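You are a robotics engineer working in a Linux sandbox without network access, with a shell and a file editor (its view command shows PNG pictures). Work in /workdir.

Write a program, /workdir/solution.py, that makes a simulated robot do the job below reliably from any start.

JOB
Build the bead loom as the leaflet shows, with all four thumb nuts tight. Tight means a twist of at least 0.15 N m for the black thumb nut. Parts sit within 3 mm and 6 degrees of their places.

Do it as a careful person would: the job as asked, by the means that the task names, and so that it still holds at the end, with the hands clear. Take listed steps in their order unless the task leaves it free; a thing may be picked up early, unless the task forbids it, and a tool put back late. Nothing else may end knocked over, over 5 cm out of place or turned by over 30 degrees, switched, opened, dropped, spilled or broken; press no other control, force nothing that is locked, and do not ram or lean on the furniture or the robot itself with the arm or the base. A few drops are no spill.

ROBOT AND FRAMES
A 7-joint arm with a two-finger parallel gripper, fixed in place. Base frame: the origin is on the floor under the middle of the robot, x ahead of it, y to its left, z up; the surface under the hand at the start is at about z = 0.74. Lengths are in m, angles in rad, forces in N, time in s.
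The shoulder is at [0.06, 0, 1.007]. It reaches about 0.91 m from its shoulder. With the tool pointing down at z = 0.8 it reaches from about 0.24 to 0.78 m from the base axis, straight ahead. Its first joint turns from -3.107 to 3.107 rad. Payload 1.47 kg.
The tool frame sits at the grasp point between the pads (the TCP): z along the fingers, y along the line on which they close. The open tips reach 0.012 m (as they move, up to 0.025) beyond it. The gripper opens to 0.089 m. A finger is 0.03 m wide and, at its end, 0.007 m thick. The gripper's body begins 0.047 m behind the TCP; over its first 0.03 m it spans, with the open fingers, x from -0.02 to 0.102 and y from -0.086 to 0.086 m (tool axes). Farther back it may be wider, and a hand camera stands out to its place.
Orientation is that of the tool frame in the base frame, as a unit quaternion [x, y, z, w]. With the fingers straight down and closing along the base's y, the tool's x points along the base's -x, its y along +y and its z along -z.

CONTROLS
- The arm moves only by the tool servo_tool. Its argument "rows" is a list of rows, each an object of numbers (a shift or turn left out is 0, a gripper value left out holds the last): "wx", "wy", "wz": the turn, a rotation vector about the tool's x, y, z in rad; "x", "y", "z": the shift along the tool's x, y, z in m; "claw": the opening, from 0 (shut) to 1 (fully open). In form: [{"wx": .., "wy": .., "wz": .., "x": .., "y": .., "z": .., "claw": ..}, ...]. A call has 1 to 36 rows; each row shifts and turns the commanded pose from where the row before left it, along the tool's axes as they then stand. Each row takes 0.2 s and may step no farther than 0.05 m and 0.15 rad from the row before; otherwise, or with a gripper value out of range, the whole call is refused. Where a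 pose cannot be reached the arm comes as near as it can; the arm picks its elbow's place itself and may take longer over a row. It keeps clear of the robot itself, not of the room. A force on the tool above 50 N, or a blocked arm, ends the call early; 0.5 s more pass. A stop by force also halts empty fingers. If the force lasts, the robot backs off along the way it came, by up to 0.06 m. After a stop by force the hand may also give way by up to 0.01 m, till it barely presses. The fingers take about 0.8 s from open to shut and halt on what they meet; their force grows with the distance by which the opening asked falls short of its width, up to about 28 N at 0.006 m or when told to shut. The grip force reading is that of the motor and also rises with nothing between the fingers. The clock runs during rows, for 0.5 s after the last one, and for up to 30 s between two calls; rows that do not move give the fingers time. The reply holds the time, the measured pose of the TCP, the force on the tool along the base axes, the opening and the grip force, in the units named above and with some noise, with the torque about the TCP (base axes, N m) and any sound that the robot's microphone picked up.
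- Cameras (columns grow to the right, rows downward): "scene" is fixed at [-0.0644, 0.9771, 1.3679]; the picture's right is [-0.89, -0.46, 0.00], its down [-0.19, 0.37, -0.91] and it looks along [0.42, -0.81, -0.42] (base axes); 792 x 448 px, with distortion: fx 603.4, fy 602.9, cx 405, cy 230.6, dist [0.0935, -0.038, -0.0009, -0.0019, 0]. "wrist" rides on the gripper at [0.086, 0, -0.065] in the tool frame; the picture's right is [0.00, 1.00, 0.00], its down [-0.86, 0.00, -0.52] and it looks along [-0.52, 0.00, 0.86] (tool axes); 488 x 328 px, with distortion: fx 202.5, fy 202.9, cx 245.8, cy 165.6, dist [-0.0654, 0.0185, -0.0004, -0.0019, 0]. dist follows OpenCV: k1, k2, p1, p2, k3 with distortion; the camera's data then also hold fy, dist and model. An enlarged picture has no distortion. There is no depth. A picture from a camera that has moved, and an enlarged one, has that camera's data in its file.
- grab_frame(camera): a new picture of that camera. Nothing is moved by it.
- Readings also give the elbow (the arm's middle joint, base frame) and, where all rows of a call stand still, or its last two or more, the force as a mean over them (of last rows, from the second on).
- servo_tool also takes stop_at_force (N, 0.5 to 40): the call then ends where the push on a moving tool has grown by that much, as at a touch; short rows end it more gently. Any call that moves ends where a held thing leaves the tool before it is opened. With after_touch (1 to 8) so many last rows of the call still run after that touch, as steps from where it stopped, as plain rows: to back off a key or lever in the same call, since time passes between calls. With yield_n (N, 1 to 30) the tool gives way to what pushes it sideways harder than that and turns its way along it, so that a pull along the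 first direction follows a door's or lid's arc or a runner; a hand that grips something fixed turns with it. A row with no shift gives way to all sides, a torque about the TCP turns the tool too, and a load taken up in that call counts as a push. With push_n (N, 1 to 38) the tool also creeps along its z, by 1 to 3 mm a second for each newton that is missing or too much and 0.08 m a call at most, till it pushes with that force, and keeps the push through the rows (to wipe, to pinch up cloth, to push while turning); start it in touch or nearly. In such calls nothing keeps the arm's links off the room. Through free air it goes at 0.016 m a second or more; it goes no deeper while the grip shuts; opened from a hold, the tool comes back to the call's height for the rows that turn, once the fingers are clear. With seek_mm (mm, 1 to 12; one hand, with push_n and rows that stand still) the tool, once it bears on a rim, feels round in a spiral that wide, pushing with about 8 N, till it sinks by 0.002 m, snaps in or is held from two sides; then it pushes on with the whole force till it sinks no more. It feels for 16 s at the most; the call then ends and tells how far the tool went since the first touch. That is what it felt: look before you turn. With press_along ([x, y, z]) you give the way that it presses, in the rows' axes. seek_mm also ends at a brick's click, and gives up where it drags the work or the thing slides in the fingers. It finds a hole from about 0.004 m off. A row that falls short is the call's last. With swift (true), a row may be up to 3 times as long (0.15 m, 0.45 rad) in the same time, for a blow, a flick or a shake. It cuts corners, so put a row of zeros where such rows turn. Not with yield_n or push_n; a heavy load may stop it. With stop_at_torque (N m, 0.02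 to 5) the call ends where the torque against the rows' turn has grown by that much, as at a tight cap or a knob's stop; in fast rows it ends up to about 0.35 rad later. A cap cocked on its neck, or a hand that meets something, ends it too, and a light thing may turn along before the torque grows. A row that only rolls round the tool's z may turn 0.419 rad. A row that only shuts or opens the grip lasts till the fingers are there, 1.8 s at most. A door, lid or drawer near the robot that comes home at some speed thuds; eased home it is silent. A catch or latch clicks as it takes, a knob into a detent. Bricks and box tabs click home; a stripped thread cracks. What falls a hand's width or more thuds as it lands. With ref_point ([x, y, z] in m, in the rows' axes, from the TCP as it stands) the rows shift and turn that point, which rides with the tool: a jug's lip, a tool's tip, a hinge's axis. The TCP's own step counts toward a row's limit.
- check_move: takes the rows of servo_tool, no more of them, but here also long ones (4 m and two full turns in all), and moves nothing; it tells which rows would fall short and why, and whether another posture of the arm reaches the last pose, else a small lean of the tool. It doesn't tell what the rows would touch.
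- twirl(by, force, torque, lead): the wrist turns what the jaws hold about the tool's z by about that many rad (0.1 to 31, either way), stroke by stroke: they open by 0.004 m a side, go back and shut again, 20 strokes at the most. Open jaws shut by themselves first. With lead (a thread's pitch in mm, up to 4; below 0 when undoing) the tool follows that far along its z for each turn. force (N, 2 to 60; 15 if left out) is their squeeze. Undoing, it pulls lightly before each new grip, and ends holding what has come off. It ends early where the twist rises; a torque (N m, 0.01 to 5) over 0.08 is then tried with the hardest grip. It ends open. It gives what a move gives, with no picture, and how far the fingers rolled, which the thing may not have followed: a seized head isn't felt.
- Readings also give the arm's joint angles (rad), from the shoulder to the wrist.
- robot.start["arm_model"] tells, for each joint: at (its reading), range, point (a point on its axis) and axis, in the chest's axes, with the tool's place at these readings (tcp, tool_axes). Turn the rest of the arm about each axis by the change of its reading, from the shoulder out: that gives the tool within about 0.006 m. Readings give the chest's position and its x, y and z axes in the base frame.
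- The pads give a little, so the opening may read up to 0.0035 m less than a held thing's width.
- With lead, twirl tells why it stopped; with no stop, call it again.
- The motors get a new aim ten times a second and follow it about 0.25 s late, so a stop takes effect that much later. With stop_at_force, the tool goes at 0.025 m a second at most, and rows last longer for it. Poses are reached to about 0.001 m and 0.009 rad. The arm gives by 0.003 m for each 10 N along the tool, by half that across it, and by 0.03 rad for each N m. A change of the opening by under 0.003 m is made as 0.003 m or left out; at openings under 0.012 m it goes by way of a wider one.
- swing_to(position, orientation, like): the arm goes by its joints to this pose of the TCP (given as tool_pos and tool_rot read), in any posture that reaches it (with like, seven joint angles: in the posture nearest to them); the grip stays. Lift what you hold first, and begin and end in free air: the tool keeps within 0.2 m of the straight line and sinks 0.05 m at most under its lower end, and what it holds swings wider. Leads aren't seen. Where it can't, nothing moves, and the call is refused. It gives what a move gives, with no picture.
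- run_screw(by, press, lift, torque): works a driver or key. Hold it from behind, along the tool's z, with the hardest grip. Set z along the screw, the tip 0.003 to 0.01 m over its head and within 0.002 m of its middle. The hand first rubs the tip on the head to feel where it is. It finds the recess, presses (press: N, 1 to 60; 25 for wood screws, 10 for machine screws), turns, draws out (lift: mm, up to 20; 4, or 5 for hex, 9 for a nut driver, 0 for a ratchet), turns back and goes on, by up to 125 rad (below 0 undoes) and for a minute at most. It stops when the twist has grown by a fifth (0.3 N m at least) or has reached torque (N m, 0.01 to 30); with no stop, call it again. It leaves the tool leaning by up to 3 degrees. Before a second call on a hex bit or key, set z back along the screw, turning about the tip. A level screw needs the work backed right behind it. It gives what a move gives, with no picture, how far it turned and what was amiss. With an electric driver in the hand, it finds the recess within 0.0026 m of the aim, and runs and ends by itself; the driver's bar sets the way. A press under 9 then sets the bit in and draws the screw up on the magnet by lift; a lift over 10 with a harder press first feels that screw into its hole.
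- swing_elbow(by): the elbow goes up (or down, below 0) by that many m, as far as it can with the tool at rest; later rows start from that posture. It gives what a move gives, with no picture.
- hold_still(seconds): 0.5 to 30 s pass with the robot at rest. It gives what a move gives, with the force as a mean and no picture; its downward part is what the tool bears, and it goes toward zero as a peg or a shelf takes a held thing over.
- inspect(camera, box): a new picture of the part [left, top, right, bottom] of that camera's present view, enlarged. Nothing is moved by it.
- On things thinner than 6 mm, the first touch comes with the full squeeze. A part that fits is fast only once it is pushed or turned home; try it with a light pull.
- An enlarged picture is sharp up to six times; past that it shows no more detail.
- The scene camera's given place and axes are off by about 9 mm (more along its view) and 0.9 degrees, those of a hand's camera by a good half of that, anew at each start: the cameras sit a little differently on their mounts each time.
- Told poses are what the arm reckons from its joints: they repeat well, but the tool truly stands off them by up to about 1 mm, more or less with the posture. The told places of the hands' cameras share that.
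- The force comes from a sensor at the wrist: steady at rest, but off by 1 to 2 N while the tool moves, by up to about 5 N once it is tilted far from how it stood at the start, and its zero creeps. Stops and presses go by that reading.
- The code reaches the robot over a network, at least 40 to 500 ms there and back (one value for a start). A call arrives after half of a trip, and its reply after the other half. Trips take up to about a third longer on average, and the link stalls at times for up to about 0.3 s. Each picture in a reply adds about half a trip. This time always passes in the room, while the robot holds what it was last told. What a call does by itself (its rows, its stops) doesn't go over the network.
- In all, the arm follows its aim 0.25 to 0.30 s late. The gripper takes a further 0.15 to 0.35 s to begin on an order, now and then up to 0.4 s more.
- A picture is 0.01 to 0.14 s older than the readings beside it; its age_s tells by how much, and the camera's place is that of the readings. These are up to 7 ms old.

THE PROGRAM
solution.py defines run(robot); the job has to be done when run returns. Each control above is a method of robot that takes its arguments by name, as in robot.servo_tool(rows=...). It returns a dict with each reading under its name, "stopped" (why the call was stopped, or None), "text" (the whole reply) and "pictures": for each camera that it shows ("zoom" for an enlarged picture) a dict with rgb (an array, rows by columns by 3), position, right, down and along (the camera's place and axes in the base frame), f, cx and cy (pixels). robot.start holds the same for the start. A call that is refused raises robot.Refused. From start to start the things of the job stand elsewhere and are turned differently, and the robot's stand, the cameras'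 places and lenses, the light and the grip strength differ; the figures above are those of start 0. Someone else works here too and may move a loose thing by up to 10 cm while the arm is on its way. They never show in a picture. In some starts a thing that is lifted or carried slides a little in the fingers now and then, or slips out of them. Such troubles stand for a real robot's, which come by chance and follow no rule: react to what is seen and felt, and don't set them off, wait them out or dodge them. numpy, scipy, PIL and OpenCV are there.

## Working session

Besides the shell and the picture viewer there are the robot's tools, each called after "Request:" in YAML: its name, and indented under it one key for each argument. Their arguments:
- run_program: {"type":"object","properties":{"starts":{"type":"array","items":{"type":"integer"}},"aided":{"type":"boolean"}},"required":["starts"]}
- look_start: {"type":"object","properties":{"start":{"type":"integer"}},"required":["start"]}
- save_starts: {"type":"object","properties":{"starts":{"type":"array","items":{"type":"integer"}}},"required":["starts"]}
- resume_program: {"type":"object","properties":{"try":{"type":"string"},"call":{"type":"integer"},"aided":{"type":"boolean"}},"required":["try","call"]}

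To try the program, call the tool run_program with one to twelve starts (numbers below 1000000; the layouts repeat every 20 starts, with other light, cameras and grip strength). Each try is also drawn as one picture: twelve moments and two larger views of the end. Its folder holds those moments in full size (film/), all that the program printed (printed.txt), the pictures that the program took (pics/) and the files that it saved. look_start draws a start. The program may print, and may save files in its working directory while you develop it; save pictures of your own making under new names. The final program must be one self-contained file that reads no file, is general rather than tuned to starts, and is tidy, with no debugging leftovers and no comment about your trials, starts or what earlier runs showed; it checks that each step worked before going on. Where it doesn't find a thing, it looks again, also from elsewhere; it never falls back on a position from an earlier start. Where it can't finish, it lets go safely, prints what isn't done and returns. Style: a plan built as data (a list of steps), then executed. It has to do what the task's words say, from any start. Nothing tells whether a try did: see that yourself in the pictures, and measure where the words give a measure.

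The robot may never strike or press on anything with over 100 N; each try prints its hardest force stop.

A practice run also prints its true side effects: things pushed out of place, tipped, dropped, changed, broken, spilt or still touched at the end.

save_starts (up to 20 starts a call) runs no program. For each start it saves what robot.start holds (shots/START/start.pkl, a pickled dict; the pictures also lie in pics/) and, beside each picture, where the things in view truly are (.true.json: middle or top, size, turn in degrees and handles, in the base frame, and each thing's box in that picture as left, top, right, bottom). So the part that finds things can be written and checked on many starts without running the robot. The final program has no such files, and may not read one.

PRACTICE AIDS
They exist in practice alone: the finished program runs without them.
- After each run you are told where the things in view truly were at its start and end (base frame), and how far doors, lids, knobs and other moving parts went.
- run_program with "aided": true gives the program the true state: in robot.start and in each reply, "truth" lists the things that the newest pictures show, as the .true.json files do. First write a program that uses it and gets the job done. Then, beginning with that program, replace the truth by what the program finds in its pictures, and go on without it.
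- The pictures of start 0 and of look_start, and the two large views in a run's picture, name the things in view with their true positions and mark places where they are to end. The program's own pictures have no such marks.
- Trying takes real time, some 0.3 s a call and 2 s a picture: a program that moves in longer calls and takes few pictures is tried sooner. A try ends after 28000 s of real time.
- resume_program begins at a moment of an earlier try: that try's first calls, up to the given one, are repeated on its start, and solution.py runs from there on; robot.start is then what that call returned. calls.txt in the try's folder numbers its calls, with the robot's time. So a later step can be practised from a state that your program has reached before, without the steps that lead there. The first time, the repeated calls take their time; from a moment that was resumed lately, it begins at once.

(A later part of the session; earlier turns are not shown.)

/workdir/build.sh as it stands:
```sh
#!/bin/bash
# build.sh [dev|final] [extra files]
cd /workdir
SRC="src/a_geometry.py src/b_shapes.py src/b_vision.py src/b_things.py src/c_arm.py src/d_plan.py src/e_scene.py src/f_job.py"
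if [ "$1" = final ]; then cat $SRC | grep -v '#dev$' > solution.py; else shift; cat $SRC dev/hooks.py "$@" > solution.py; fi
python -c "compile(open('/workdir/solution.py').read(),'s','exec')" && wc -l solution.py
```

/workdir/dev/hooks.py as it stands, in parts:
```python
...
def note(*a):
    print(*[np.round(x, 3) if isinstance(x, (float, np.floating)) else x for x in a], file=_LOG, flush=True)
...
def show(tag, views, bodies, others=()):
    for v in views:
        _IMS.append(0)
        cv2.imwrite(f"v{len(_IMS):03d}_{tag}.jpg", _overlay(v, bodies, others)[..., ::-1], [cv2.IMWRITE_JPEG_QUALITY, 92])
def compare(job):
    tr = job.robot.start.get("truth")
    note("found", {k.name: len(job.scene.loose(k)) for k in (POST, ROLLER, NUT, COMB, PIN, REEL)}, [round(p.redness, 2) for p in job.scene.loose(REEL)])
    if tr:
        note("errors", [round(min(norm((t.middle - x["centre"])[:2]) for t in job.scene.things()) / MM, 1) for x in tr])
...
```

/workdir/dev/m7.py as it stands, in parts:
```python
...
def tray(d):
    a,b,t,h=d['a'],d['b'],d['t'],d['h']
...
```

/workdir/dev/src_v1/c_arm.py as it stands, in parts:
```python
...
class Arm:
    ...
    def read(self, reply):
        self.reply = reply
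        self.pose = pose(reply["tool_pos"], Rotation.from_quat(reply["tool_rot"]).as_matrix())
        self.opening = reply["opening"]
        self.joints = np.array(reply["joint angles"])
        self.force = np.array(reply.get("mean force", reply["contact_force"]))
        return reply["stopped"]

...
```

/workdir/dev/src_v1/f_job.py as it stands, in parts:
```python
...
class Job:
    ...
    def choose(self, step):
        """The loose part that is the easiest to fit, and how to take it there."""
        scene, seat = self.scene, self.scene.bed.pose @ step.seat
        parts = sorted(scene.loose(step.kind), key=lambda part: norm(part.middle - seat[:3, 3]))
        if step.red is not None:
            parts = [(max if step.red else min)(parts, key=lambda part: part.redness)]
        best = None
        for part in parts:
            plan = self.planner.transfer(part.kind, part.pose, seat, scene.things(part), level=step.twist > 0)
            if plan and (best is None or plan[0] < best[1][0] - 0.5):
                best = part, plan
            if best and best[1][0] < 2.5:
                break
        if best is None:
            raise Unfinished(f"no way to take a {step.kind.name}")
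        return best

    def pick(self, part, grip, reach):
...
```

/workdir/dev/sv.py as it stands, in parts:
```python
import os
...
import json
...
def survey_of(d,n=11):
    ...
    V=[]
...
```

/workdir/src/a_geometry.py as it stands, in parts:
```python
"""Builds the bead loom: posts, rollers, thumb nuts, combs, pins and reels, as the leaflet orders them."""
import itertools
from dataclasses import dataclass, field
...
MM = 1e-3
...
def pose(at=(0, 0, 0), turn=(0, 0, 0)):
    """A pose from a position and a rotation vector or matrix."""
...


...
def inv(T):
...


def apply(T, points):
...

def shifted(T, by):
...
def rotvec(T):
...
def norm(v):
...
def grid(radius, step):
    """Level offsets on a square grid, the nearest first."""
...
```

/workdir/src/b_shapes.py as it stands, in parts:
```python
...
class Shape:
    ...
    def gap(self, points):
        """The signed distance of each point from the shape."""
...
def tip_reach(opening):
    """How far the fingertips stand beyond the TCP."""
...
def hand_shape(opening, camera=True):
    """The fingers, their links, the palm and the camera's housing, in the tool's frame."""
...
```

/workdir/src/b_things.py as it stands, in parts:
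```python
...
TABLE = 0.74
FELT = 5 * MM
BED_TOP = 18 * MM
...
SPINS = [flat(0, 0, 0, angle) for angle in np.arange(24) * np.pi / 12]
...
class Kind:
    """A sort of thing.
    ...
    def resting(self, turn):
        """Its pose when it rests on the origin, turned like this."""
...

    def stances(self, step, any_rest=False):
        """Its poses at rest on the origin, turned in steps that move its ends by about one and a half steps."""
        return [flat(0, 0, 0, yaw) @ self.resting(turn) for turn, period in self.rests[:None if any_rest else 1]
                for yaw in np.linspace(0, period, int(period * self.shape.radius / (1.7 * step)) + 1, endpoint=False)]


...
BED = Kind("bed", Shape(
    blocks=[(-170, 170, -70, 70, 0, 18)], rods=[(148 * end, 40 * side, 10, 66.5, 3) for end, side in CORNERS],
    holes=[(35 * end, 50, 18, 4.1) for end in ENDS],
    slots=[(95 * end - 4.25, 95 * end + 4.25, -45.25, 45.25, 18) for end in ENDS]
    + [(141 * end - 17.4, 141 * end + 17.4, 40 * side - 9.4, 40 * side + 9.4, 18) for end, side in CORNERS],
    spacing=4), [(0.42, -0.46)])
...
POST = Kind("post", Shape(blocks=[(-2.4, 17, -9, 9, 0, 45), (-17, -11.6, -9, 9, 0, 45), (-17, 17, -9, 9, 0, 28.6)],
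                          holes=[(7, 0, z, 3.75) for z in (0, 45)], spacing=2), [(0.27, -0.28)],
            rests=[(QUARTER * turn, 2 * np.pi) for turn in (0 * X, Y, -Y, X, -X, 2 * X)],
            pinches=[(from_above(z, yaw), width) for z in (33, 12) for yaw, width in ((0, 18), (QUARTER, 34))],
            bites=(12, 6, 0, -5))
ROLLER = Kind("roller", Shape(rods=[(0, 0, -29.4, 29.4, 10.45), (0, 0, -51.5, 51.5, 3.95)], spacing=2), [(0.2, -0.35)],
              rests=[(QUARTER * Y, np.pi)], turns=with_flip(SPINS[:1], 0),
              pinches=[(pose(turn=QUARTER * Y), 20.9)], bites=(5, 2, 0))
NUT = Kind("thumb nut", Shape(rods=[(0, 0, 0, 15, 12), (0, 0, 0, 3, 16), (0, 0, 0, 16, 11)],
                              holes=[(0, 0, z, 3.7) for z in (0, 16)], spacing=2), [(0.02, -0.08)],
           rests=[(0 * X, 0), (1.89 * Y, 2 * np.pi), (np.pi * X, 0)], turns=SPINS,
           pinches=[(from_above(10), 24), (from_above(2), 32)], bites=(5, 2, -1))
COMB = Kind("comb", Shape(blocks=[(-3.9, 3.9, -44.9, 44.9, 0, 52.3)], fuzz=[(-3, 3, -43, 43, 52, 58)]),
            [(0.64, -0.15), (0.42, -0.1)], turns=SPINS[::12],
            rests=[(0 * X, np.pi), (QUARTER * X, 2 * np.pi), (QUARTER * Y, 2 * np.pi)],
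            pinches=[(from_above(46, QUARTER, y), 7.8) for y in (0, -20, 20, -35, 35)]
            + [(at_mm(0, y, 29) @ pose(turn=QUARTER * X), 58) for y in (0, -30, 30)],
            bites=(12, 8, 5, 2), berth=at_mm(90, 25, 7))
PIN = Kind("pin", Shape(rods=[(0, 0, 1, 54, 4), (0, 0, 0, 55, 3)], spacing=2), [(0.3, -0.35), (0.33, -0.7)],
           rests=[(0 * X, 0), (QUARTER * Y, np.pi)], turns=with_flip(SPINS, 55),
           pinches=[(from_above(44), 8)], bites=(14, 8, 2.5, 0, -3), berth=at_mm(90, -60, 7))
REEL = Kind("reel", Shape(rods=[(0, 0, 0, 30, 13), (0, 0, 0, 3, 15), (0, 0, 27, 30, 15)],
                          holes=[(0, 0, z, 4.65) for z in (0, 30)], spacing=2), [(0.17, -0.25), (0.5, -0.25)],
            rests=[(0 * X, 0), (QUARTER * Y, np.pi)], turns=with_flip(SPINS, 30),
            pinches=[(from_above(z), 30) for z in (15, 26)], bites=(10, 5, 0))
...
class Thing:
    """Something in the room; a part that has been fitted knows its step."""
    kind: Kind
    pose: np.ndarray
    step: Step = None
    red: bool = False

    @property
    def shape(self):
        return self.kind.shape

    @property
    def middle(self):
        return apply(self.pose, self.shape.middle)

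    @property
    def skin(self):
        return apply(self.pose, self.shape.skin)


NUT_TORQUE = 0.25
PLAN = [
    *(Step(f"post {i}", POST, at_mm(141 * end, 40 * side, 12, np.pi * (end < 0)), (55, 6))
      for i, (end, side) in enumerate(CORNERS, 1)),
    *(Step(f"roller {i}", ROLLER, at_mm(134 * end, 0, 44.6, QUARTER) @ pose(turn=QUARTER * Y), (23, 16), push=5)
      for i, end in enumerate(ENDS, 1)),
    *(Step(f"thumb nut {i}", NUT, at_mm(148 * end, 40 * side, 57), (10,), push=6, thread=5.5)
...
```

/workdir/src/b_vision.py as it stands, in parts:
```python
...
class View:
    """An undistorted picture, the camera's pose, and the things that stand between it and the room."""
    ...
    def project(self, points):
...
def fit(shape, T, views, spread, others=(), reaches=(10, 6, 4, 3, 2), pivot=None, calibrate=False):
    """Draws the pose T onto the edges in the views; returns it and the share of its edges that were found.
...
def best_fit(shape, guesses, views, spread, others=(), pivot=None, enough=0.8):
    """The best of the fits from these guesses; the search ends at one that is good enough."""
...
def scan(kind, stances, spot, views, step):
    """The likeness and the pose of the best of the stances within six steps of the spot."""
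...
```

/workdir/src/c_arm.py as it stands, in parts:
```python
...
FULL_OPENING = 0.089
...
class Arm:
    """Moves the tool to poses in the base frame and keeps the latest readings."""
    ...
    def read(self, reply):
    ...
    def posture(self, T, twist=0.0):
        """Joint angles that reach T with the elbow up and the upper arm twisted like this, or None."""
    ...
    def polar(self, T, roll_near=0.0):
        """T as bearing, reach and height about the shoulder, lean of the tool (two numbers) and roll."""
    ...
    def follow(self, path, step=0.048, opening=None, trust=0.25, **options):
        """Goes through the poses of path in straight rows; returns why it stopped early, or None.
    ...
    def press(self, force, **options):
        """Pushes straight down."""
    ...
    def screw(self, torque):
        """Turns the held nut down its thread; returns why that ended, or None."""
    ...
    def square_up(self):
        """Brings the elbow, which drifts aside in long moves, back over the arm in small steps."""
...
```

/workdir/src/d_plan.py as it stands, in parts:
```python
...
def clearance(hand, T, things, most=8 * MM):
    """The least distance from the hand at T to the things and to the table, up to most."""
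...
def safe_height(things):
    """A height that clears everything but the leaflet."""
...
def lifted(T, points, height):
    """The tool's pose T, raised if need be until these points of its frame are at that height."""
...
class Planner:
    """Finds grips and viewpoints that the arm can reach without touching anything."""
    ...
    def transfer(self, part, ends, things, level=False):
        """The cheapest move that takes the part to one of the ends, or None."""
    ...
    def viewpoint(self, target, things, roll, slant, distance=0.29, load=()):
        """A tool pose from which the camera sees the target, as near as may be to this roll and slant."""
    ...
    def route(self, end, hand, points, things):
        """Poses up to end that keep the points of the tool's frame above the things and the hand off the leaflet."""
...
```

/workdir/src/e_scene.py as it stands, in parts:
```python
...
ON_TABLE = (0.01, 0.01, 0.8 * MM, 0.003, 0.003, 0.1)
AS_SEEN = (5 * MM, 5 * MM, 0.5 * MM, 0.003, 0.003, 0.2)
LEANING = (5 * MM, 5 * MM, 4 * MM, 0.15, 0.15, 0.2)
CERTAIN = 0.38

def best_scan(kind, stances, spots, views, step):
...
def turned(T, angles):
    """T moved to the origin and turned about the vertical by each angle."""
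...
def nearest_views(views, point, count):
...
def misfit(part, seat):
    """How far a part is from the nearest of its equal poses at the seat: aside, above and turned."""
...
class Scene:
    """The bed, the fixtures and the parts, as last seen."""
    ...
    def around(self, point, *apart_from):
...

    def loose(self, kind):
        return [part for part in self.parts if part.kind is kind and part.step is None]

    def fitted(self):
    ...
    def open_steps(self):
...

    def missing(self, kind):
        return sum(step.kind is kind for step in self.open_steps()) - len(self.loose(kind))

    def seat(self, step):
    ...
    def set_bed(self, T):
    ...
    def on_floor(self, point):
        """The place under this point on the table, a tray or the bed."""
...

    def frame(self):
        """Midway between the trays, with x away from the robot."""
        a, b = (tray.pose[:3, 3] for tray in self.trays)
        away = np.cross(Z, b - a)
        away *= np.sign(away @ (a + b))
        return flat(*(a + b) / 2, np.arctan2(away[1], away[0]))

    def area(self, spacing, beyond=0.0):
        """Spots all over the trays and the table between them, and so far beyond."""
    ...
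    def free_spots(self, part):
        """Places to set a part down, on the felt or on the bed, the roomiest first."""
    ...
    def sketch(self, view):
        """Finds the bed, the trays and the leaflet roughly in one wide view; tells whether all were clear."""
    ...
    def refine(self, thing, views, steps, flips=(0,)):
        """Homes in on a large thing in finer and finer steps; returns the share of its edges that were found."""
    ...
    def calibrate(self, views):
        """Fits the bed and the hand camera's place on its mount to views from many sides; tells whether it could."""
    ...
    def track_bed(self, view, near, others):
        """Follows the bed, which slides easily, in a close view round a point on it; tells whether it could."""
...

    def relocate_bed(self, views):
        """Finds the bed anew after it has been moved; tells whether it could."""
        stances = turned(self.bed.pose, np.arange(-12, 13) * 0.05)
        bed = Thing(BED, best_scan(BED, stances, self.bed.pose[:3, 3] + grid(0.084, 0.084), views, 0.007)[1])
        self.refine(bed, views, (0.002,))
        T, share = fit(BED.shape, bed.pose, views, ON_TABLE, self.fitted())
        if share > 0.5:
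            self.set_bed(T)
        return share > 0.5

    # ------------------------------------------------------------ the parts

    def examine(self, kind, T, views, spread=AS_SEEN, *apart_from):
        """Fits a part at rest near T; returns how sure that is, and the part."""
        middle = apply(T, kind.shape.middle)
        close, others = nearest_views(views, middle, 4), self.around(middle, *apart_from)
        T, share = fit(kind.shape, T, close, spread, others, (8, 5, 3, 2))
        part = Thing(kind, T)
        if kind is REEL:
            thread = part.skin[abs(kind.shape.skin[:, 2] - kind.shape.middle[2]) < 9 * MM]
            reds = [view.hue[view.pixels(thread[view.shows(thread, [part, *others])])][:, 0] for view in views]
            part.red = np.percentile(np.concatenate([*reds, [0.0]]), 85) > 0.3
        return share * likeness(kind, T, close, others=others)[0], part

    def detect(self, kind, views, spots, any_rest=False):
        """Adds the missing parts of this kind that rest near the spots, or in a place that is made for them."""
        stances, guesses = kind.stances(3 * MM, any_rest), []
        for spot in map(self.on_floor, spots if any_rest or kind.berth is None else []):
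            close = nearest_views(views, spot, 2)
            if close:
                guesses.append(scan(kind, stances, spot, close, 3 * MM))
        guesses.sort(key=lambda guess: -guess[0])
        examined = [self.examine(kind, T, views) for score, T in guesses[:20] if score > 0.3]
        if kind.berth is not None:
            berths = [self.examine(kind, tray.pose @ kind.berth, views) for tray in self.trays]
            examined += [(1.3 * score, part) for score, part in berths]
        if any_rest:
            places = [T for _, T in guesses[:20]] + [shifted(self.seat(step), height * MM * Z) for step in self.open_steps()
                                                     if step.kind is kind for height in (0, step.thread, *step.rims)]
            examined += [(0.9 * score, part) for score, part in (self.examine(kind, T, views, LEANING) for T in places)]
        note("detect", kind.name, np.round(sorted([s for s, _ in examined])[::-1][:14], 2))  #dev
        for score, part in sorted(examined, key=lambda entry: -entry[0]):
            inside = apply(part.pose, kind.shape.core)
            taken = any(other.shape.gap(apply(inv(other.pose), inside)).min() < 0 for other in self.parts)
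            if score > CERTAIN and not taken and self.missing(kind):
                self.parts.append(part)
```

```bash
cd /workdir; python - <<'E'
p='src/b_things.py';s=open(p).read()
s=s.replace("[(0.17, -0.25), (0.5, -0.25)],","[(0.15, -0.22), (0.22, -0.35), (0.5, -0.25)],")
s=s.replace("""            [(0.64, -0.15), (0.42, -0.1)], turns""","""            [(0.64, -0.1), (0.42, -0.1), (0.22, -0.05)], turns""")
s=s.replace("""    step: Step = None
    red: bool = False
""","""    step: Step = None
    redness: float = 0.0
""")
s=s.replace('''NUT_TORQUE = 0.25
''','''KINDS = [POST, ROLLER, NUT, COMB, PIN, REEL]
NUT_TORQUE = 0.25
''')
s=s.replace('''    def stances(self, step''','''    def rest_of(self, T):
        """The number of the rest that is nearest to this pose."""
        return int(np.argmax([max((T @ turn)[2, :3] @ pose(turn=rest)[2, :3] for turn in self.turns)
                              for rest, _ in self.rests]))

    def stances(self, step''')
open(p,'w').write(s)

p='src/e_scene.py';s=open(p).read()
s=s.replace("CERTAIN = 0.38","CERTAIN = 0.3")
s=s.replace("part.red = np.percentile(np.concatenate([*reds, [0.0]]), 85) > 0.3","part.redness = np.percentile(np.concatenate([*reds, [0.0]]), 85)")
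s=s[:s.index("    def detect(")]+'''    def follow_part(self, part, views):
        """Measures a loose part anew, within about a centimetre of where it was; returns how sure that is."""
        spins = turned(part.pose, np.arange(-3, 4) * 0.1)
        guesses = part.pose, scan(part.kind, spins, part.pose[:3, 3], nearest_views(views, part.middle, 2), 1.5 * MM)[1]
        spread = AS_SEEN if self.rests_level(part) else LEANING
        score, seen = max((self.examine(part.kind, T, views, spread, part) for T in guesses), key=lambda found: found[0])
        if score > CERTAIN:
            part.pose = seen.pose
        return score

    def candidates(self, kind, views, spots, any_rest):
        """Parts of this kind that may rest near the spots, or in a place that is made for them, with their scores."""
        stances, guesses = kind.stances(3 * MM, any_rest), []
        for spot in map(self.on_floor, spots if any_rest or kind.berth is None else []):
            close = nearest_views(views, spot, 2)
            if close:
                guesses.append(scan(kind, stances, spot, close, 3 * MM))
        guesses = sorted(guesses, key=lambda guess: -guess[0])[:20]
        found = [self.examine(kind, T, views) for score, T in guesses if score > CERTAIN]
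        if kind.berth is not None:
            berths = [self.examine(kind, tray.pose @ kind.berth, views) for tray in self.trays]
            found += [(1.3 * score, part) for score, part in berths]
        if any_rest:
            places = [T for _, T in guesses] + [shifted(self.seat(step), height * MM * Z) for step in self.open_steps()
                                                if step.kind is kind for height in (0, step.thread, *step.rims)]
            found += [(0.9 * score, part) for score, part in (self.examine(kind, T, views, LEANING) for T in places)]
        note("candidates", kind.name, np.round(sorted([s for s, _ in found])[::-1][:14], 2))  #dev
        return found

    def detect(self, views, spots, any_rest):
        """Drops the loose parts that the views don't bear out, and adds the missing ones that they show."""
        for part in self.loose():
            if len(nearest_views(views, part.middle, 2)) == 2 and self.follow_part(part, views) < CERTAIN:
                note("gone", part.kind.name, part.middle)  #dev
                self.parts.remove(part)
        found = [entry for kind in self.lacking() for entry in self.candidates(kind, views, spots, any_rest)]
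        for score, part in sorted(found, key=lambda entry: -entry[0]):
            inside = apply(part.pose, part.shape.core)
            taken = any(other.shape.gap(apply(inv(other.pose), inside)).min() < 0 for other in self.parts)
            if score > CERTAIN and not taken and part.kind in self.lacking():
                note("  adopt", part.kind.name, score, part.middle * 1000, "up", part.pose[2, :3], "red", part.redness)  #dev
                self.parts.append(part)
'''
s=s.replace('''    def loose(self, kind):
        return [part for part in self.parts if part.kind is kind and part.step is None]
''','''    def loose(self, kind=None):
        return [part for part in self.parts if kind in (part.kind, None) and part.step is None]
''')
s=s.replace('''    def missing(self, kind):
        return sum(step.kind is kind for step in self.open_steps()) - len(self.loose(kind))
''','''    def lacking(self):
        """The kinds of which not every part is accounted for."""
        return [kind for kind in KINDS
                if sum(part.kind is kind for part in self.parts) < sum(step.kind is kind for step in PLAN)]
''')
s=s.replace('''    def frame(self):''','''    def rests_level(self, part):
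        """Whether the part rests squarely on a floor or in its berth."""
        rest = pose(turn=part.kind.rests[part.kind.rest_of(part.pose)][0])
        square = max((part.pose @ turn)[2, :3] @ rest[2, :3] for turn in part.kind.turns) > np.cos(0.03)
        return square and abs(part.skin[:, 2].min() - self.on_floor(part.middle)[2]) < 3.5 * MM

    def strays(self):
        """The loose parts that lie on the bed or reach over it."""
        return [part for part in self.loose()
                if np.any(np.all(abs(apply(inv(self.bed.pose), part.skin)[:, :2]) < BED.shape.blocks[0, :2, 1], axis=1))]

    def frame(self):''')
open(p,'w').write(s)
E
cat > src/f_work.py <<'E'


# ---------------------------------------------------------------- moving and looking

BED_VIEWS = [(-0.06, -1.9, 0.25), (0.04, -1.3, 0.65), (0.0, 0.0, -0.25), (-0.04, 1.3, 0.65), (0.06, 1.9, 0.25)]
SEARCH_VIEWS = [(-1.3, 0.5), (0.0, 0.1), (1.3, 0.5)]


class Mishap(Exception):
    """Something went wrong that another try may mend; near is the place to look at."""

    def __init__(self, what, near=None):
        super().__init__(what)
        self.near = near


class Unfinished(Exception):
    """The job cannot be finished."""


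class Worker:
    """Moves the hand about above the table, keeps track of what it holds, and looks at things."""

    def __init__(self, robot):
        self.robot, self.arm, self.scene = robot, Arm(robot), Scene()
        self.planner = Planner(self.arm)
        self.lens = View(robot.start["pictures"]["wrist"])
        self.lens.camera = inv(self.arm.pose) @ self.lens.told
        self.load = self.hold = self.width = None

    def obstacles(self):
        return self.scene.things(self.load)

    def bulk(self, opening=0.0):
        """Points on the hand and on its load, in the tool's frame."""
        hand = hand_shape(round(max(self.arm.opening, opening), 3)).corners
        return np.vstack([hand, apply(self.hold, self.load.shape.skin)]) if self.load else hand

    def check_load(self, stopped=None):
        if self.load is None:
            return
        if abs(self.arm.opening - self.width + MM) > 3.5 * MM or "left the tool" in (stopped or ""):
            part, self.load = self.load, None
            self.scene.parts.remove(part)
            raise Mishap(f"the {part.kind.name} is not in the fingers", apply(self.arm.pose @ self.hold, part.shape.middle))
        self.load.pose = self.arm.pose @ self.hold

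    def go(self, path, **options):
        """Follows a path through free air."""
        stopped = self.arm.follow(path, **options)
        if stopped: note("  STOP", stopped, self.arm.pose[:3, 3], self.arm.joints, self.arm.opening, self.arm.reply["contact_force"])  #dev
        self.check_load(stopped)
        if stopped:
            raise Mishap(stopped, self.arm.pose[:3, 3])

    def rise(self):
        """Goes straight up until the hand and its load clear everything."""
        T = lifted(self.arm.aim, self.bulk(), safe_height(self.obstacles()))
        if T[2, 3] > self.arm.aim[2, 3] + 3 * MM:
            self.go([shifted(self.arm.aim, 3 * MM * Z), T], step=0.015)

    def travel(self, T, opening=None):
        """Goes to T, or to the place above it that clears everything, over all that stands on the table."""
        self.rise()
        things, bulk = self.obstacles(), self.bulk(opening or 0.0)
        hand = hand_shape(round(max(self.arm.opening, opening or 0.0), 3))
        path = self.planner.route(lifted(T, bulk, safe_height(things)), hand, bulk, things)
        self.go(path, step=0.024 if self.load else 0.048, opening=opening)
        if self.load is None:
            self.arm.square_up()

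    def lower(self, T, slow_at=(), force=4.0):
        """Goes down to T, in short rows near the given heights above it; tells whether it touched something."""
        heights = [self.arm.aim[2, 3] - T[2, 3]]
        while heights[-1] > 0:
            near = any(-3.5 * MM < heights[-1] - height < 7 * MM for height in slow_at)
            heights.append(max(0.0, heights[-1] - (1.5 if near else 5) * MM))
        stopped = self.arm.follow([shifted(T, height * Z) for height in heights], stop_at_force=force)
        self.check_load(stopped)
        return stopped is not None

    def snap(self, points=None, zoom=1.55):
        """A picture by the hand's camera: enlarged round these points, or of the part above the fingers."""
        size = self.lens.size
        middle = size * (0.5, 0.0)
        if points is not None:
            pixels = self.lens.project(apply(inv(self.arm.pose), points))
            middle = (pixels.min(0) + pixels.max(0)) / 2
            zoom = np.clip(min(size / (np.ptp(pixels, axis=0) + 40)), 1, zoom)
        corner = np.clip(middle - size / zoom / 2, 0, size - size / zoom)
        reply = self.robot.inspect(camera="wrist", box=[*map(float, corner), *map(float, corner + size / zoom)])
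        fingers = Thing(Kind("hand", hand_shape(round(self.arm.opening, 3), camera=False)), self.arm.pose)
        return View(reply["pictures"]["zoom"], self.scene.mount, [fingers])

    def overview(self):
        height, width = self.robot.start["pictures"]["scene"]["rgb"].shape[:2]
        return View(self.robot.inspect(camera="scene", box=[0, 0, width, height])["pictures"]["zoom"])

    def look_at(self, target, roll=0.0, slant=0.15, distance=0.29):
        """A list with one view of the target, or with none if the arm cannot get there."""
        T = self.planner.viewpoint(target, self.obstacles(), roll, slant, distance, [self.bulk()])
        if T is None:
            note("no viewpoint", target, roll, slant)  #dev
            return []
        self.travel(T, None if self.load else FULL_OPENING)
        return [self.snap()]

    def tour(self, roll=0.0, slant=0.15):
        """Views of both trays, of the table between them and of the bed from all round."""
        away, left, _, middle = self.scene.frame()[:3].T
        first, second = sorted((tray.middle for tray in self.scene.trays), key=lambda point: -point @ left)
        half = [(first + 0.05 * away, roll, slant), (first - 0.06 * away, roll, slant),
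                (middle - 0.09 * away + 0.09 * left, roll, slant)]
        bed = [(self.scene.bed.middle + shift * left - 0.03 * Z, *angles) for shift, *angles in BED_VIEWS]
        rest = [(middle - 0.09 * away - 0.09 * left, roll, slant), (second - 0.06 * away, roll, slant),
                (second + 0.05 * away, roll, slant)]
        return [view for stop in half + bed + rest for view in self.look_at(*stop)]

    def survey(self):
        """Finds the fixtures, calibrates the hand's camera on the bed, and finds the parts."""
        scene = self.scene
        for roll in (0.0, 0.6, -0.6):
            if not scene.sketch(self.overview()):
                continue
            start = self.planner.viewpoint(scene.frame()[:3, 3], scene.things(), 0.0, 0.15, 0.36)
            if start is not None:
                self.arm.swing(start, self.arm.posture(start))
            views = self.tour(roll)
            if scene.calibrate(views):
                scene.detect(views, scene.area(0.036), any_rest=False)
                show("survey", views, scene.things(), scene.things())  #dev
                return
        raise Unfinished("the bed, the trays and the leaflet cannot be made out")

    def search(self, near):
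        """Looks round a place where something went wrong, then everywhere, till every part is accounted for."""
        scene = self.scene
        if near is not None:
            near = scene.on_floor(near)
            views = [view for angles in SEARCH_VIEWS for view in self.look_at(near, *angles)]
            scene.relocate_bed(views)
            scene.detect(views, near + grid(0.144, 0.036), any_rest=True)
            show("search", views, scene.things(), scene.things())  #dev
        for roll, slant in SEARCH_VIEWS:
            if scene.lacking():
                views = self.tour(roll, slant)
                scene.relocate_bed(views)
                scene.detect(views, scene.area(0.036, beyond=0.1), any_rest=True)
                show("tour", views, scene.things(), scene.things())  #dev
        if scene.lacking():
            raise Unfinished("not found: " + ", ".join(kind.name for kind in scene.lacking()))
E
cat > src/g_job.py <<'E'


# ---------------------------------------------------------------- the job

TRIES = 9
HELD = (2 * MM, 1.5 * MM, 0.5 * MM, 0.006, 0.02, 0.006)
SLID = (4 * MM, 1.5 * MM, 4 * MM, 0.02, 0.2, 0.02)
SEATED = (0.8 * MM, 0.8 * MM, 0.6 * MM, 0.01, 0.01, 0.02)


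class Job(Worker):
    """Carries out the steps of the plan."""

    # ------------------------------------------------------------ choosing

    def choose(self, step):
        """The part to take next and its move; the flag tells whether that move ends on the step's seat."""
        scene, seat = self.scene, self.scene.seat(step)
        for stray in scene.strays():
            move = stray.kind is not step.kind and self.staging(stray, off_bed=True)
            if move:
                return stray, move, False
        parts = sorted(scene.loose(step.kind), key=lambda part: (part not in scene.strays(), norm(part.middle - seat[:3, 3])))
        if step.red:
            parts = [max(parts, key=lambda part: part.redness)]
        for part in parts:
            ends = [seat @ turn for turn in part.kind.turns]
            move = self.planner.transfer(part, ends, scene.things(part), level=step.thread > 0)
            tippy = part.kind.berth is not None
            if move and (tippy or move.place.cost < 4 or part.kind.rest_of(part.pose) == 0):
                return part, move, True
            staging = self.staging(part)
            if staging or move:
                return part, staging or move, not staging
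        raise Mishap(f"no way to take a {step.kind.name}", parts[0].middle)

    def staging(self, part, off_bed=False):
        """A move that sets the part down in a free place, in the handiest rest that can be reached."""
        scene = self.scene
        spots = [spot for spot in scene.free_spots(part) if not off_bed or spot[2] < scene.bed.pose[2, 3] + 2 * FELT]
        for rest, _ in part.kind.rests:
            moves = [self.planner.transfer(part, [pose(spot) @ spin @ part.kind.resting(rest) @ turn for spin in SPINS
                                                  for turn in part.kind.turns], scene.things(part)) for spot in spots[:3]]
            if any(moves):
                return min(filter(None, moves), key=lambda move: move.cost)
        return None

    # ------------------------------------------------------------ taking and letting go

    def take(self, part, move):
        """Looks at the part once more and grips it."""
        arm, scene, grip = self.arm, self.scene, move.grip
        turn, planned = inv(part.pose) @ move.pick.pose, Thing(part.kind, part.pose)
        self.travel(move.pick.pose @ grip.pose, move.pick.opening)
        view = self.snap(part.skin, 2.6)
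        score = scene.follow_part(part, [view])
        note("  seen %.2f" % score, (part.middle - planned.middle) / MM, "polar", arm.polar(arm.pose)[3:], "joints", arm.joints)  #dev
        show("pick", [view], [part], scene.things())  #dev
        if score < CERTAIN:
            scene.parts.remove(part)
            raise Mishap(f"the {part.kind.name} is not where it was", part.middle)
        tool = part.pose @ turn @ grip.pose
        if clearance(hand_shape(move.pick.opening), tool, scene.things(part)) < 0.5 * MM or norm(part.middle - planned.middle) > 4 * MM:
            raise Mishap(f"the {part.kind.name} has moved")
        self.go([shifted(tool, (arm.aim[2, 3] - tool[2, 3] - 4 * MM) * Z)], trust=1.0)
        if self.lower(tool) and arm.pose[2, 3] > tool[2, 3] + 2 * MM:
            raise Mishap(f"the hand met something on its way to the {part.kind.name}", part.middle)
        arm.grip(0)
        error = inv(tool) @ arm.pose
        note("  grip", arm.opening / MM, "error", error[:3, 3] / MM, arm.reply["contact_force"])  #dev
        self.load, self.width = part, grip.width
        self.hold = inv(grip.pose @ pose(error[:3, 3] * (1, 0, 1), rotvec(error) * Y))
        self.check_load()

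    def release(self, opening):
        self.load = None
        self.arm.grip(opening)
        self.arm.aim = self.arm.pose
        self.rise()

    def set_down(self, move):
        part, goal = self.load, move.place.pose @ inv(self.hold)
        self.travel(goal)
        self.sight_load(self.snap(part.skin, 2.3))
        self.go([shifted(move.place.pose @ inv(self.hold), 0.012 * Z)], step=0.015)
        self.lower(shifted(move.place.pose @ inv(self.hold), -6 * MM * Z), [6 * MM], force=3.0)
        note("  set down", (part.pose - move.place.pose)[:3, 3] / MM)  #dev
        part.pose = move.place.pose
        self.release(move.place.opening)

    # ------------------------------------------------------------ fitting

    def sight_load(self, view):
        """Measures how the part sits in the fingers: about as it was taken, or else slid and swung."""
        part, tool = self.load, self.arm.pose
        pads = tool @ pose((tip_reach(self.width) - 6 * MM) * Z)
        T, share = fit(part.shape, part.pose, [view], HELD, pivot=pads)
        slides = [pads @ pose((x, 0, z), swing * Y) @ inv(pads) @ part.pose
                  for swing in (0, -0.15, 0.15, -0.35, 0.35) for z in (0, 5 * MM, 10 * MM) for x in (0, -4 * MM, 4 * MM)]
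        slid, slid_share = best_fit(part.shape, slides, [view], SLID, pivot=pads, enough=0.78)
        note("  held %.2f" % share, (inv(tool) @ T - self.hold)[:3, 3] / MM, np.degrees(rotvec(inv(tool) @ T @ inv(self.hold))),  #dev
             "slid %.2f" % slid_share, (inv(tool) @ slid - self.hold)[:3, 3] / MM, np.degrees(rotvec(inv(tool) @ slid @ inv(self.hold))))  #dev
        if max(share, slid_share) > 0.4:
            part.pose = slid if slid_share > share + 0.06 else T
            self.hold = inv(tool) @ part.pose

    def sight(self, step):
        """Measures the held part and the bed under it in one picture."""
        scene, part = self.scene, self.load
        seat = scene.seat(step)[:3, 3]
        view = self.snap(np.vstack([part.skin, seat + grid(0.02, 0.02)]), 2.3)
        self.sight_load(view)
        tracked = scene.track_bed(view, seat, scene.parts)
        show("sight", [view], [part, scene.bed], scene.parts)  #dev
        return tracked

    def find_bed(self):
        views = [view for angles in SEARCH_VIEWS for view in self.look_at(self.scene.bed.middle, *angles)]
        if not self.scene.relocate_bed(views):
            raise Mishap("the bed cannot be made out")

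    def height(self, step):
        """How far the held part is above its seat, in mm."""
        return misfit(self.load, self.scene.seat(step))[1] / MM

    def push_home(self, step):
        """Pushes the held part down, feeling round for its guide where it is stuck; tells whether it got home."""
        home = step.thread + 1.8
        for feel in (False, True, True):
            before = self.height(step)
            if feel and before < home:
                break
            self.arm.press(step.push, **({"seek_mm": 3} if feel else {}))
            self.check_load()
            note("  press", feel, "%.1f -> %.1f" % (before, self.height(step)), self.arm.reply["contact_force"], self.arm.reply["stopped"], self.arm.reply["time_s"])  #dev
            if feel and self.height(step) > before - 1.5:
                break
        return -4 < self.height(step) < home

    def insert(self, step, turn):
        """Brings the held part over its seat and down into it."""
        def goal(height):
            return shifted(self.scene.seat(step) @ turn @ inv(self.hold), height * MM * Z)

        for _ in range(3):
            self.travel(goal(0))
            if not self.sight(step):
                self.find_bed()
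                continue
            self.go([goal((self.arm.aim - goal(2))[2, 3] / MM), goal(step.rims[0] + 10)], step=0.015)
            self.sight(step)
            self.go([goal(step.rims[0] + 6)], trust=1.0)
            self.lower(goal(-6), [(rim + 6) * MM for rim in (*step.rims, step.thread)])
            note("  touch", self.arm.pose[:3, :3].T @ (self.arm.pose - goal(0))[:3, 3] / MM, self.arm.reply["contact_force"])  #dev
            if self.push_home(step):
                return
        raise Mishap(f"the {step.kind.name} does not go into its place")

    def tighten(self, step):
        """Runs the nut down until the twist asked for is reached."""
        part = self.load
        for _ in range(6):
            stopped = self.arm.screw(NUT_TORQUE)
            part.pose = self.arm.pose @ self.hold
            note("  twirl %.1f" % self.height(step), stopped, self.arm.reply["time_s"], self.arm.reply["text"][-420:].replace("\n", " | "))  #dev
            if stopped and ("torque" in stopped or "nothing" in stopped):
                return "torque" in stopped and self.height(step) < 2.5
        return False

    def seated(self, part, views):
        """Whether the views show the part on its seat."""
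        others, seat = self.scene.around(part.middle, part), self.scene.seat(part.step)
        T, share = fit(part.shape, part.pose, views, SEATED, others, (5, 3, 2))
        free, free_share = best_fit(part.shape, [shifted(part.pose, height * MM * Z) for height in (0, 4, 8)], views,
                                    (3 * MM, 3 * MM, 3 * MM, 0.05, 0.05, 0.05), others, enough=1.0)
        aside, above, angle = misfit(Thing(part.kind, free), seat)
        note("  seated %.2f free %.2f" % (share, free_share), np.array([aside / MM, above / MM, np.degrees(angle)]))  #dev
        show("seated", views, [Thing(part.kind, T)], others)  #dev
        return share > 0.45 and (free_share < share + 0.1 or (np.hypot(aside, above) < 3 * MM and angle < 0.1))

    def fit_part(self, step, part, move):
        scene = self.scene
        turn = inv(scene.seat(step)) @ move.place.pose
        aside, above, angle = misfit(part, scene.seat(step))
        engaged = aside < 2 * MM and above < (step.rims[-1] - 1) * MM and angle < 0.08
        self.take(part, move)
        if not (engaged and self.push_home(step)):
            self.insert(step, turn)
        tight = not step.thread or self.tighten(step)
        part.pose, part.step = scene.seat(step) @ turn, step
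        self.release(max(move.place.opening, self.arm.opening))
        view = self.snap(np.vstack([part.skin, scene.seat(step)[:3, 3] + grid(0.02, 0.02)]), 2.3)
        scene.track_bed(view, part.middle, scene.parts)
        if not (tight and self.seated(part, [view])):
            scene.parts.remove(part)
            raise Mishap(f"the {part.kind.name} is not seated", part.middle)

    # ------------------------------------------------------------ the plan

    def free_hand(self):
        """Sets down what the hand holds, opens it and lifts it clear."""
        if self.load:
            self.rise()
            for spot in self.scene.free_spots(self.load)[:1]:
                self.travel(shifted(self.arm.aim, (spot - self.load.middle) * (1, 1, 0)))
            self.lower(shifted(self.arm.aim, (TABLE - self.load.skin[:, 2].min()) * Z))
            near = self.load.middle
            self.scene.parts.remove(self.load)
            self.release(self.width + 8 * MM)
            return near
        self.arm.grip(min(self.arm.opening + 6 * MM, FULL_OPENING))
        self.rise()
        return None

    def carry_out(self, step):
        note("==", step.name, self.arm.reply["time_s"])  #dev
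        trouble = None
        for _ in range(TRIES):
            try:
                near = trouble and next((p for p in (self.free_hand(), trouble.near) if p is not None), None)
                self.search(near)
                trouble = None
                part, move, final = self.choose(step)
                note("  move", final, "cost %.1f %.1f %.1f" % (move.grip.cost, move.pick.cost, move.place.cost), "width", move.grip.width, move.pick.opening, move.place.opening)  #dev
                if final:
                    return self.fit_part(step, part, move)
                self.take(part, move)
                self.set_down(move)
            except Mishap as mishap:
                note("  MISHAP", mishap, mishap.near, self.arm.reply["time_s"])  #dev
                trouble = mishap
        raise Unfinished(f"{step.name}: {trouble}")

    def review(self):
        """Looks the loom over, and reopens the steps whose parts are not on their seats."""
        scene = self.scene
        views = [view for shift, *angles in BED_VIEWS
                 for view in self.look_at(apply(scene.bed.pose, (0, 0, BED_TOP)) + shift * scene.frame()[:3, 1], *angles)]
        scene.relocate_bed(views)
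        for part in scene.fitted():
            note("review", part.step.name)  #dev
            if not self.seated(part, nearest_views(views, part.middle, 3)):
                scene.parts.remove(part)

    def build(self):
        self.survey()
        for _ in range(3):
            for step in self.scene.open_steps():
                self.carry_out(step)
            self.review()
            if not self.scene.open_steps():
                return


def run(robot):
    job = Job(robot)
    try:
        job.build()
    except (Mishap, Unfinished, robot.Refused) as reason:
        print("Stopped:", reason)
        with contextlib.suppress(Mishap, robot.Refused):
            job.free_hand()
    left = [step.name for step in job.scene.open_steps()]
    print("Not done: " + ", ".join(left) if left else "The loom is built.")
    note("END", job.arm.reply["time_s"], left)  #dev
E
git -C /workdir status >/dev/null 2>&1 || echo nogit
mv src/f_job.py dev/src_v1/f_job_last.py
sed -i 's#src/f_job.py#src/f_work.py src/g_job.py#' build.sh
sed -i 's/^import itertools$/import contextlib\nimport itertools/' src/a_geometry.py
python - <<'E'
p='/workdir/dev/hooks.py';s=open(p).read()
s=s[:s.index("def compare")]
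open(p,'w').write(s)
E
./build.sh dev
```

```text
nogit
1519 solution.py
```

```bash
cd /workdir; python - <<'E'
p='src/e_scene.py';s=open(p).read()
a=s.index("    def relocate_bed");b=s.index("    # ------------------------------------------------------------ the parts")
s=s[:a]+'''    def relocate_bed(self, views):
        """Measures the bed anew, and seeks it if it has been moved; tells whether it was found."""
        T, share = fit(BED.shape, self.bed.pose, views, ON_TABLE, self.parts)
        if share < 0.62:
            stances = turned(self.bed.pose, np.arange(-12, 13) * 0.05)
            bed = Thing(BED, best_scan(BED, stances, self.bed.pose[:3, 3] + grid(0.084, 0.084), views, 0.007)[1])
            self.refine(bed, views, (0.002,))
            moved = [Thing(part.kind, bed.pose @ inv(self.bed.pose) @ part.pose) for part in self.fitted()]
            T, share = max((T, share), fit(BED.shape, bed.pose, views, ON_TABLE, moved), key=lambda found: found[1])
        note("  relocate %.2f" % share, (T - self.bed.pose)[:3, 3] / MM, np.degrees(rotvec(T @ inv(self.bed.pose))))  #dev
        if share > 0.5:
            self.set_bed(T)
        return share > 0.5

'''+s[b:]
open(p,'w').write(s)
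p='src/g_job.py';s=open(p).read()
s=s.replace('''        score = scene.follow_part(part, [view])
''','''        score = scene.follow_part(part, [view]) if nearest_views([view], part.middle, 1) else 1.0
''')
s=s.replace('''                self.find_bed()
                continue
''','''                self.find_bed()
                self.travel(goal(0))
''')
open(p,'w').write(s)
E
cat > dev/x_subset.py <<'E'
_ALL = list(PLAN)
def _build(self):
    self.survey()
    for step in _ALL[10:]:
        try: self.carry_out(step)
        except Unfinished as e:
            note("UNFINISHED", e); self.free_hand()
    self.review()
Job.build = _build
TRIES = 3
E
./build.sh dev dev/x_subset.py
cat > dev/fake.py <<'E'
# dry run of the job's logic on recorded survey pictures, with an ideal arm
exec(open('/workdir/dev/sv.py').read())
for _f in ('f_work','g_job'): exec(compile(open(f'/workdir/src/{_f}.py').read(),_f,'exec'))
def show(*a): pass
import pickle
class R:
    class Refused(Exception): pass
    def __init__(s,k): s.start=pickle.load(open(f'/workdir/shots/{k}/start.pkl','rb'))
d=sys.argv[1];k=int(d.split('start')[1])%20
cache_f=f'/tmp/scene_{k}.pkl'
j=Job(R(k));s=j.scene
o,V=survey_of(d);s.sketch(o);s.calibrate(V);s.detect(V,s.area(.036),False)
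print(s.lacking())
for step in PLAN:
    t=time.time();part,m,final=j.choose(step);t=time.time()-t
    a,b=m.pick.pose@m.grip.pose,m.place.pose@m.grip.pose
    print(step.name,final,'%.1f %.1f %.1f'%(m.grip.cost,m.pick.cost,m.place.cost),m.grip.width,round(m.pick.opening,3),round(m.place.opening,3),j.arm.polar(a)[1:],j.arm.polar(b)[1:],'%.1fs'%t)
    part.pose,part.step=m.place.pose,step
E
python dev/fake.py runs/010_start10 2>&1 | tail -42 | cut -c1-200
```

```text
1533 solution.py
calibrated 0.825
refine leaflet 0.673 0.692
refine green tray 0.636 0.763
refine blue tray 0.508 0.741
candidates post [0.67 0.61 0.6  0.6  0.55 0.35 0.3  0.29 0.26 0.22 0.22 0.21 0.19 0.18]
candidates roller [0.74 0.74 0.72 0.72 0.24 0.23 0.19 0.16 0.16 0.15 0.15 0.14 0.14 0.13]
candidates thumb nut [0.66 0.6  0.6  0.6  0.6  0.56 0.56 0.56 0.2  0.17 0.17 0.17 0.16 0.14]
candidates comb [0.65 0.44]
candidates pin [0.64 0.62]
candidates reel [0.77 0.77 0.77 0.77 0.72 0.23 0.23 0.19 0.19 0.18 0.17 0.15 0.14 0.14]
  adopt reel 0.774 [ 420.081 -461.475  759.805] up [0.    0.001 1.   ] red 0.181
  adopt roller 0.741 [ 484.66  -417.599  755.296] up [-1. -0.  0.] red 0.0
  adopt reel 0.715 [484.634 108.642 759.408] up [0. 0. 1.] red 0.598
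  adopt roller 0.715 [478.701 230.506 754.682] up [-1. -0. -0.] red 0.0
  adopt post 0.675 [428.7   258.465 766.812] up [ 0.001 -0.     1.   ] red 0.0
  adopt thumb nut 0.659 [ 370.382 -449.126  752.568] up [ 0. -0.  1.] red 0.0
  adopt comb 0.651 [548.088 216.348 775.502] up [0. 0. 1.] red 0.0
  adopt pin 0.64 [548.503 131.068 773.851] up [ 0. -0.  1.] red 0.0
  adopt pin 0.616 [ 540.628 -524.438  774.105] up [0.001 0.001 1.   ] red 0.0
  adopt post 0.61 [417.761 169.909 766.867] up [-0.  0.  1.] red 0.0
  adopt post 0.601 [ 424.776 -399.427  767.011] up [-0.    -0.001  1.   ] red 0.0
  adopt thumb nut 0.598 [379.925 265.746 752.357] up [-0. -0.  1.] red 0.0
  adopt thumb nut 0.561 [ 353.897 -361.491  752.545] up [ 0. -0.  1.] red 0.0
  adopt thumb nut 0.559 [374.479 189.563 752.295] up [-0. -0.  1.] red 0.0
  adopt post 0.554 [ 364.484 -283.124  762.36 ] up [-0.001 -0.     1.   ] red 0.0
  adopt comb 0.442 [ 551.091 -440.277  776.037] up [-0.  0.  1.] red 0.0
[]
post 1 True 0.4 0.0 0.1 0.018000000000000002 0.032 0.026 [ 0.416  0.777 -0.     0.001 -0.357] [ 0.555  0.789  0.001 -0.     1.014] 0.2s
post 2 True 0.4 0.1 0.1 0.018000000000000002 0.032 0.026 [ 0.541  0.782 -0.     0.001  0.86 ] [ 0.489  0.789  0.001 -0.     0.927] 0.0s
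post 3 True 0.6 0.0 0.0 0.034 0.048 0.042 [ 0.396  0.781 -0.     0.001  0.409] [ 0.471  0.788  0.    -0.001 -0.025] 0.0s
post 4 True 0.6 0.0 0.0 0.034 0.048 0.042 [ 0.45   0.786  0.    -0.     0.596] [ 0.391  0.793  0.    -0.001 -0.03 ] 0.1s
roller 1 True 2.3 0.2 0.0 0.0209 0.035 0.029 [0.596 0.778 0.    0.    0.919] [ 0.518  0.807  0.001 -0.    -0.587] 0.2s
roller 2 True 2.3 0.4 0.0 0.0209 0.035 0.029 [ 0.478  0.778 -0.     0.    -1.079] [ 0.432  0.807  0.    -0.001 -0.043] 0.2s
thumb nut 1 True 1.1 0.1 0.1 0.024 0.038 0.032 [ 0.546  0.774  0.    -0.     0.081] [ 0.559  0.827  0.001 -0.    -0.044] 16.4s
thumb nut 2 True 1.1 0.1 0.1 0.024 0.038 0.032 [0.367 0.774 0.    0.    0.019] [ 0.493  0.826  0.001 -0.     0.13 ] 14.9s
thumb nut 3 True 1.1 0.2 0.1 0.024 0.038 0.032 [ 0.416  0.774  0.     0.    -0.878] [ 0.471  0.827  0.    -0.001 -0.01 ] 0.1s
Traceback (most recent call last):
  File "/workdir/dev/fake.py", line 15, in <module>
    t=time.time();part,m,final=j.choose(step);t=time.time()-t
                               ~~~~~~~~^^^^^^
  File "g_job", line 35, in choose
Mishap: no way to take a thumb nut
```

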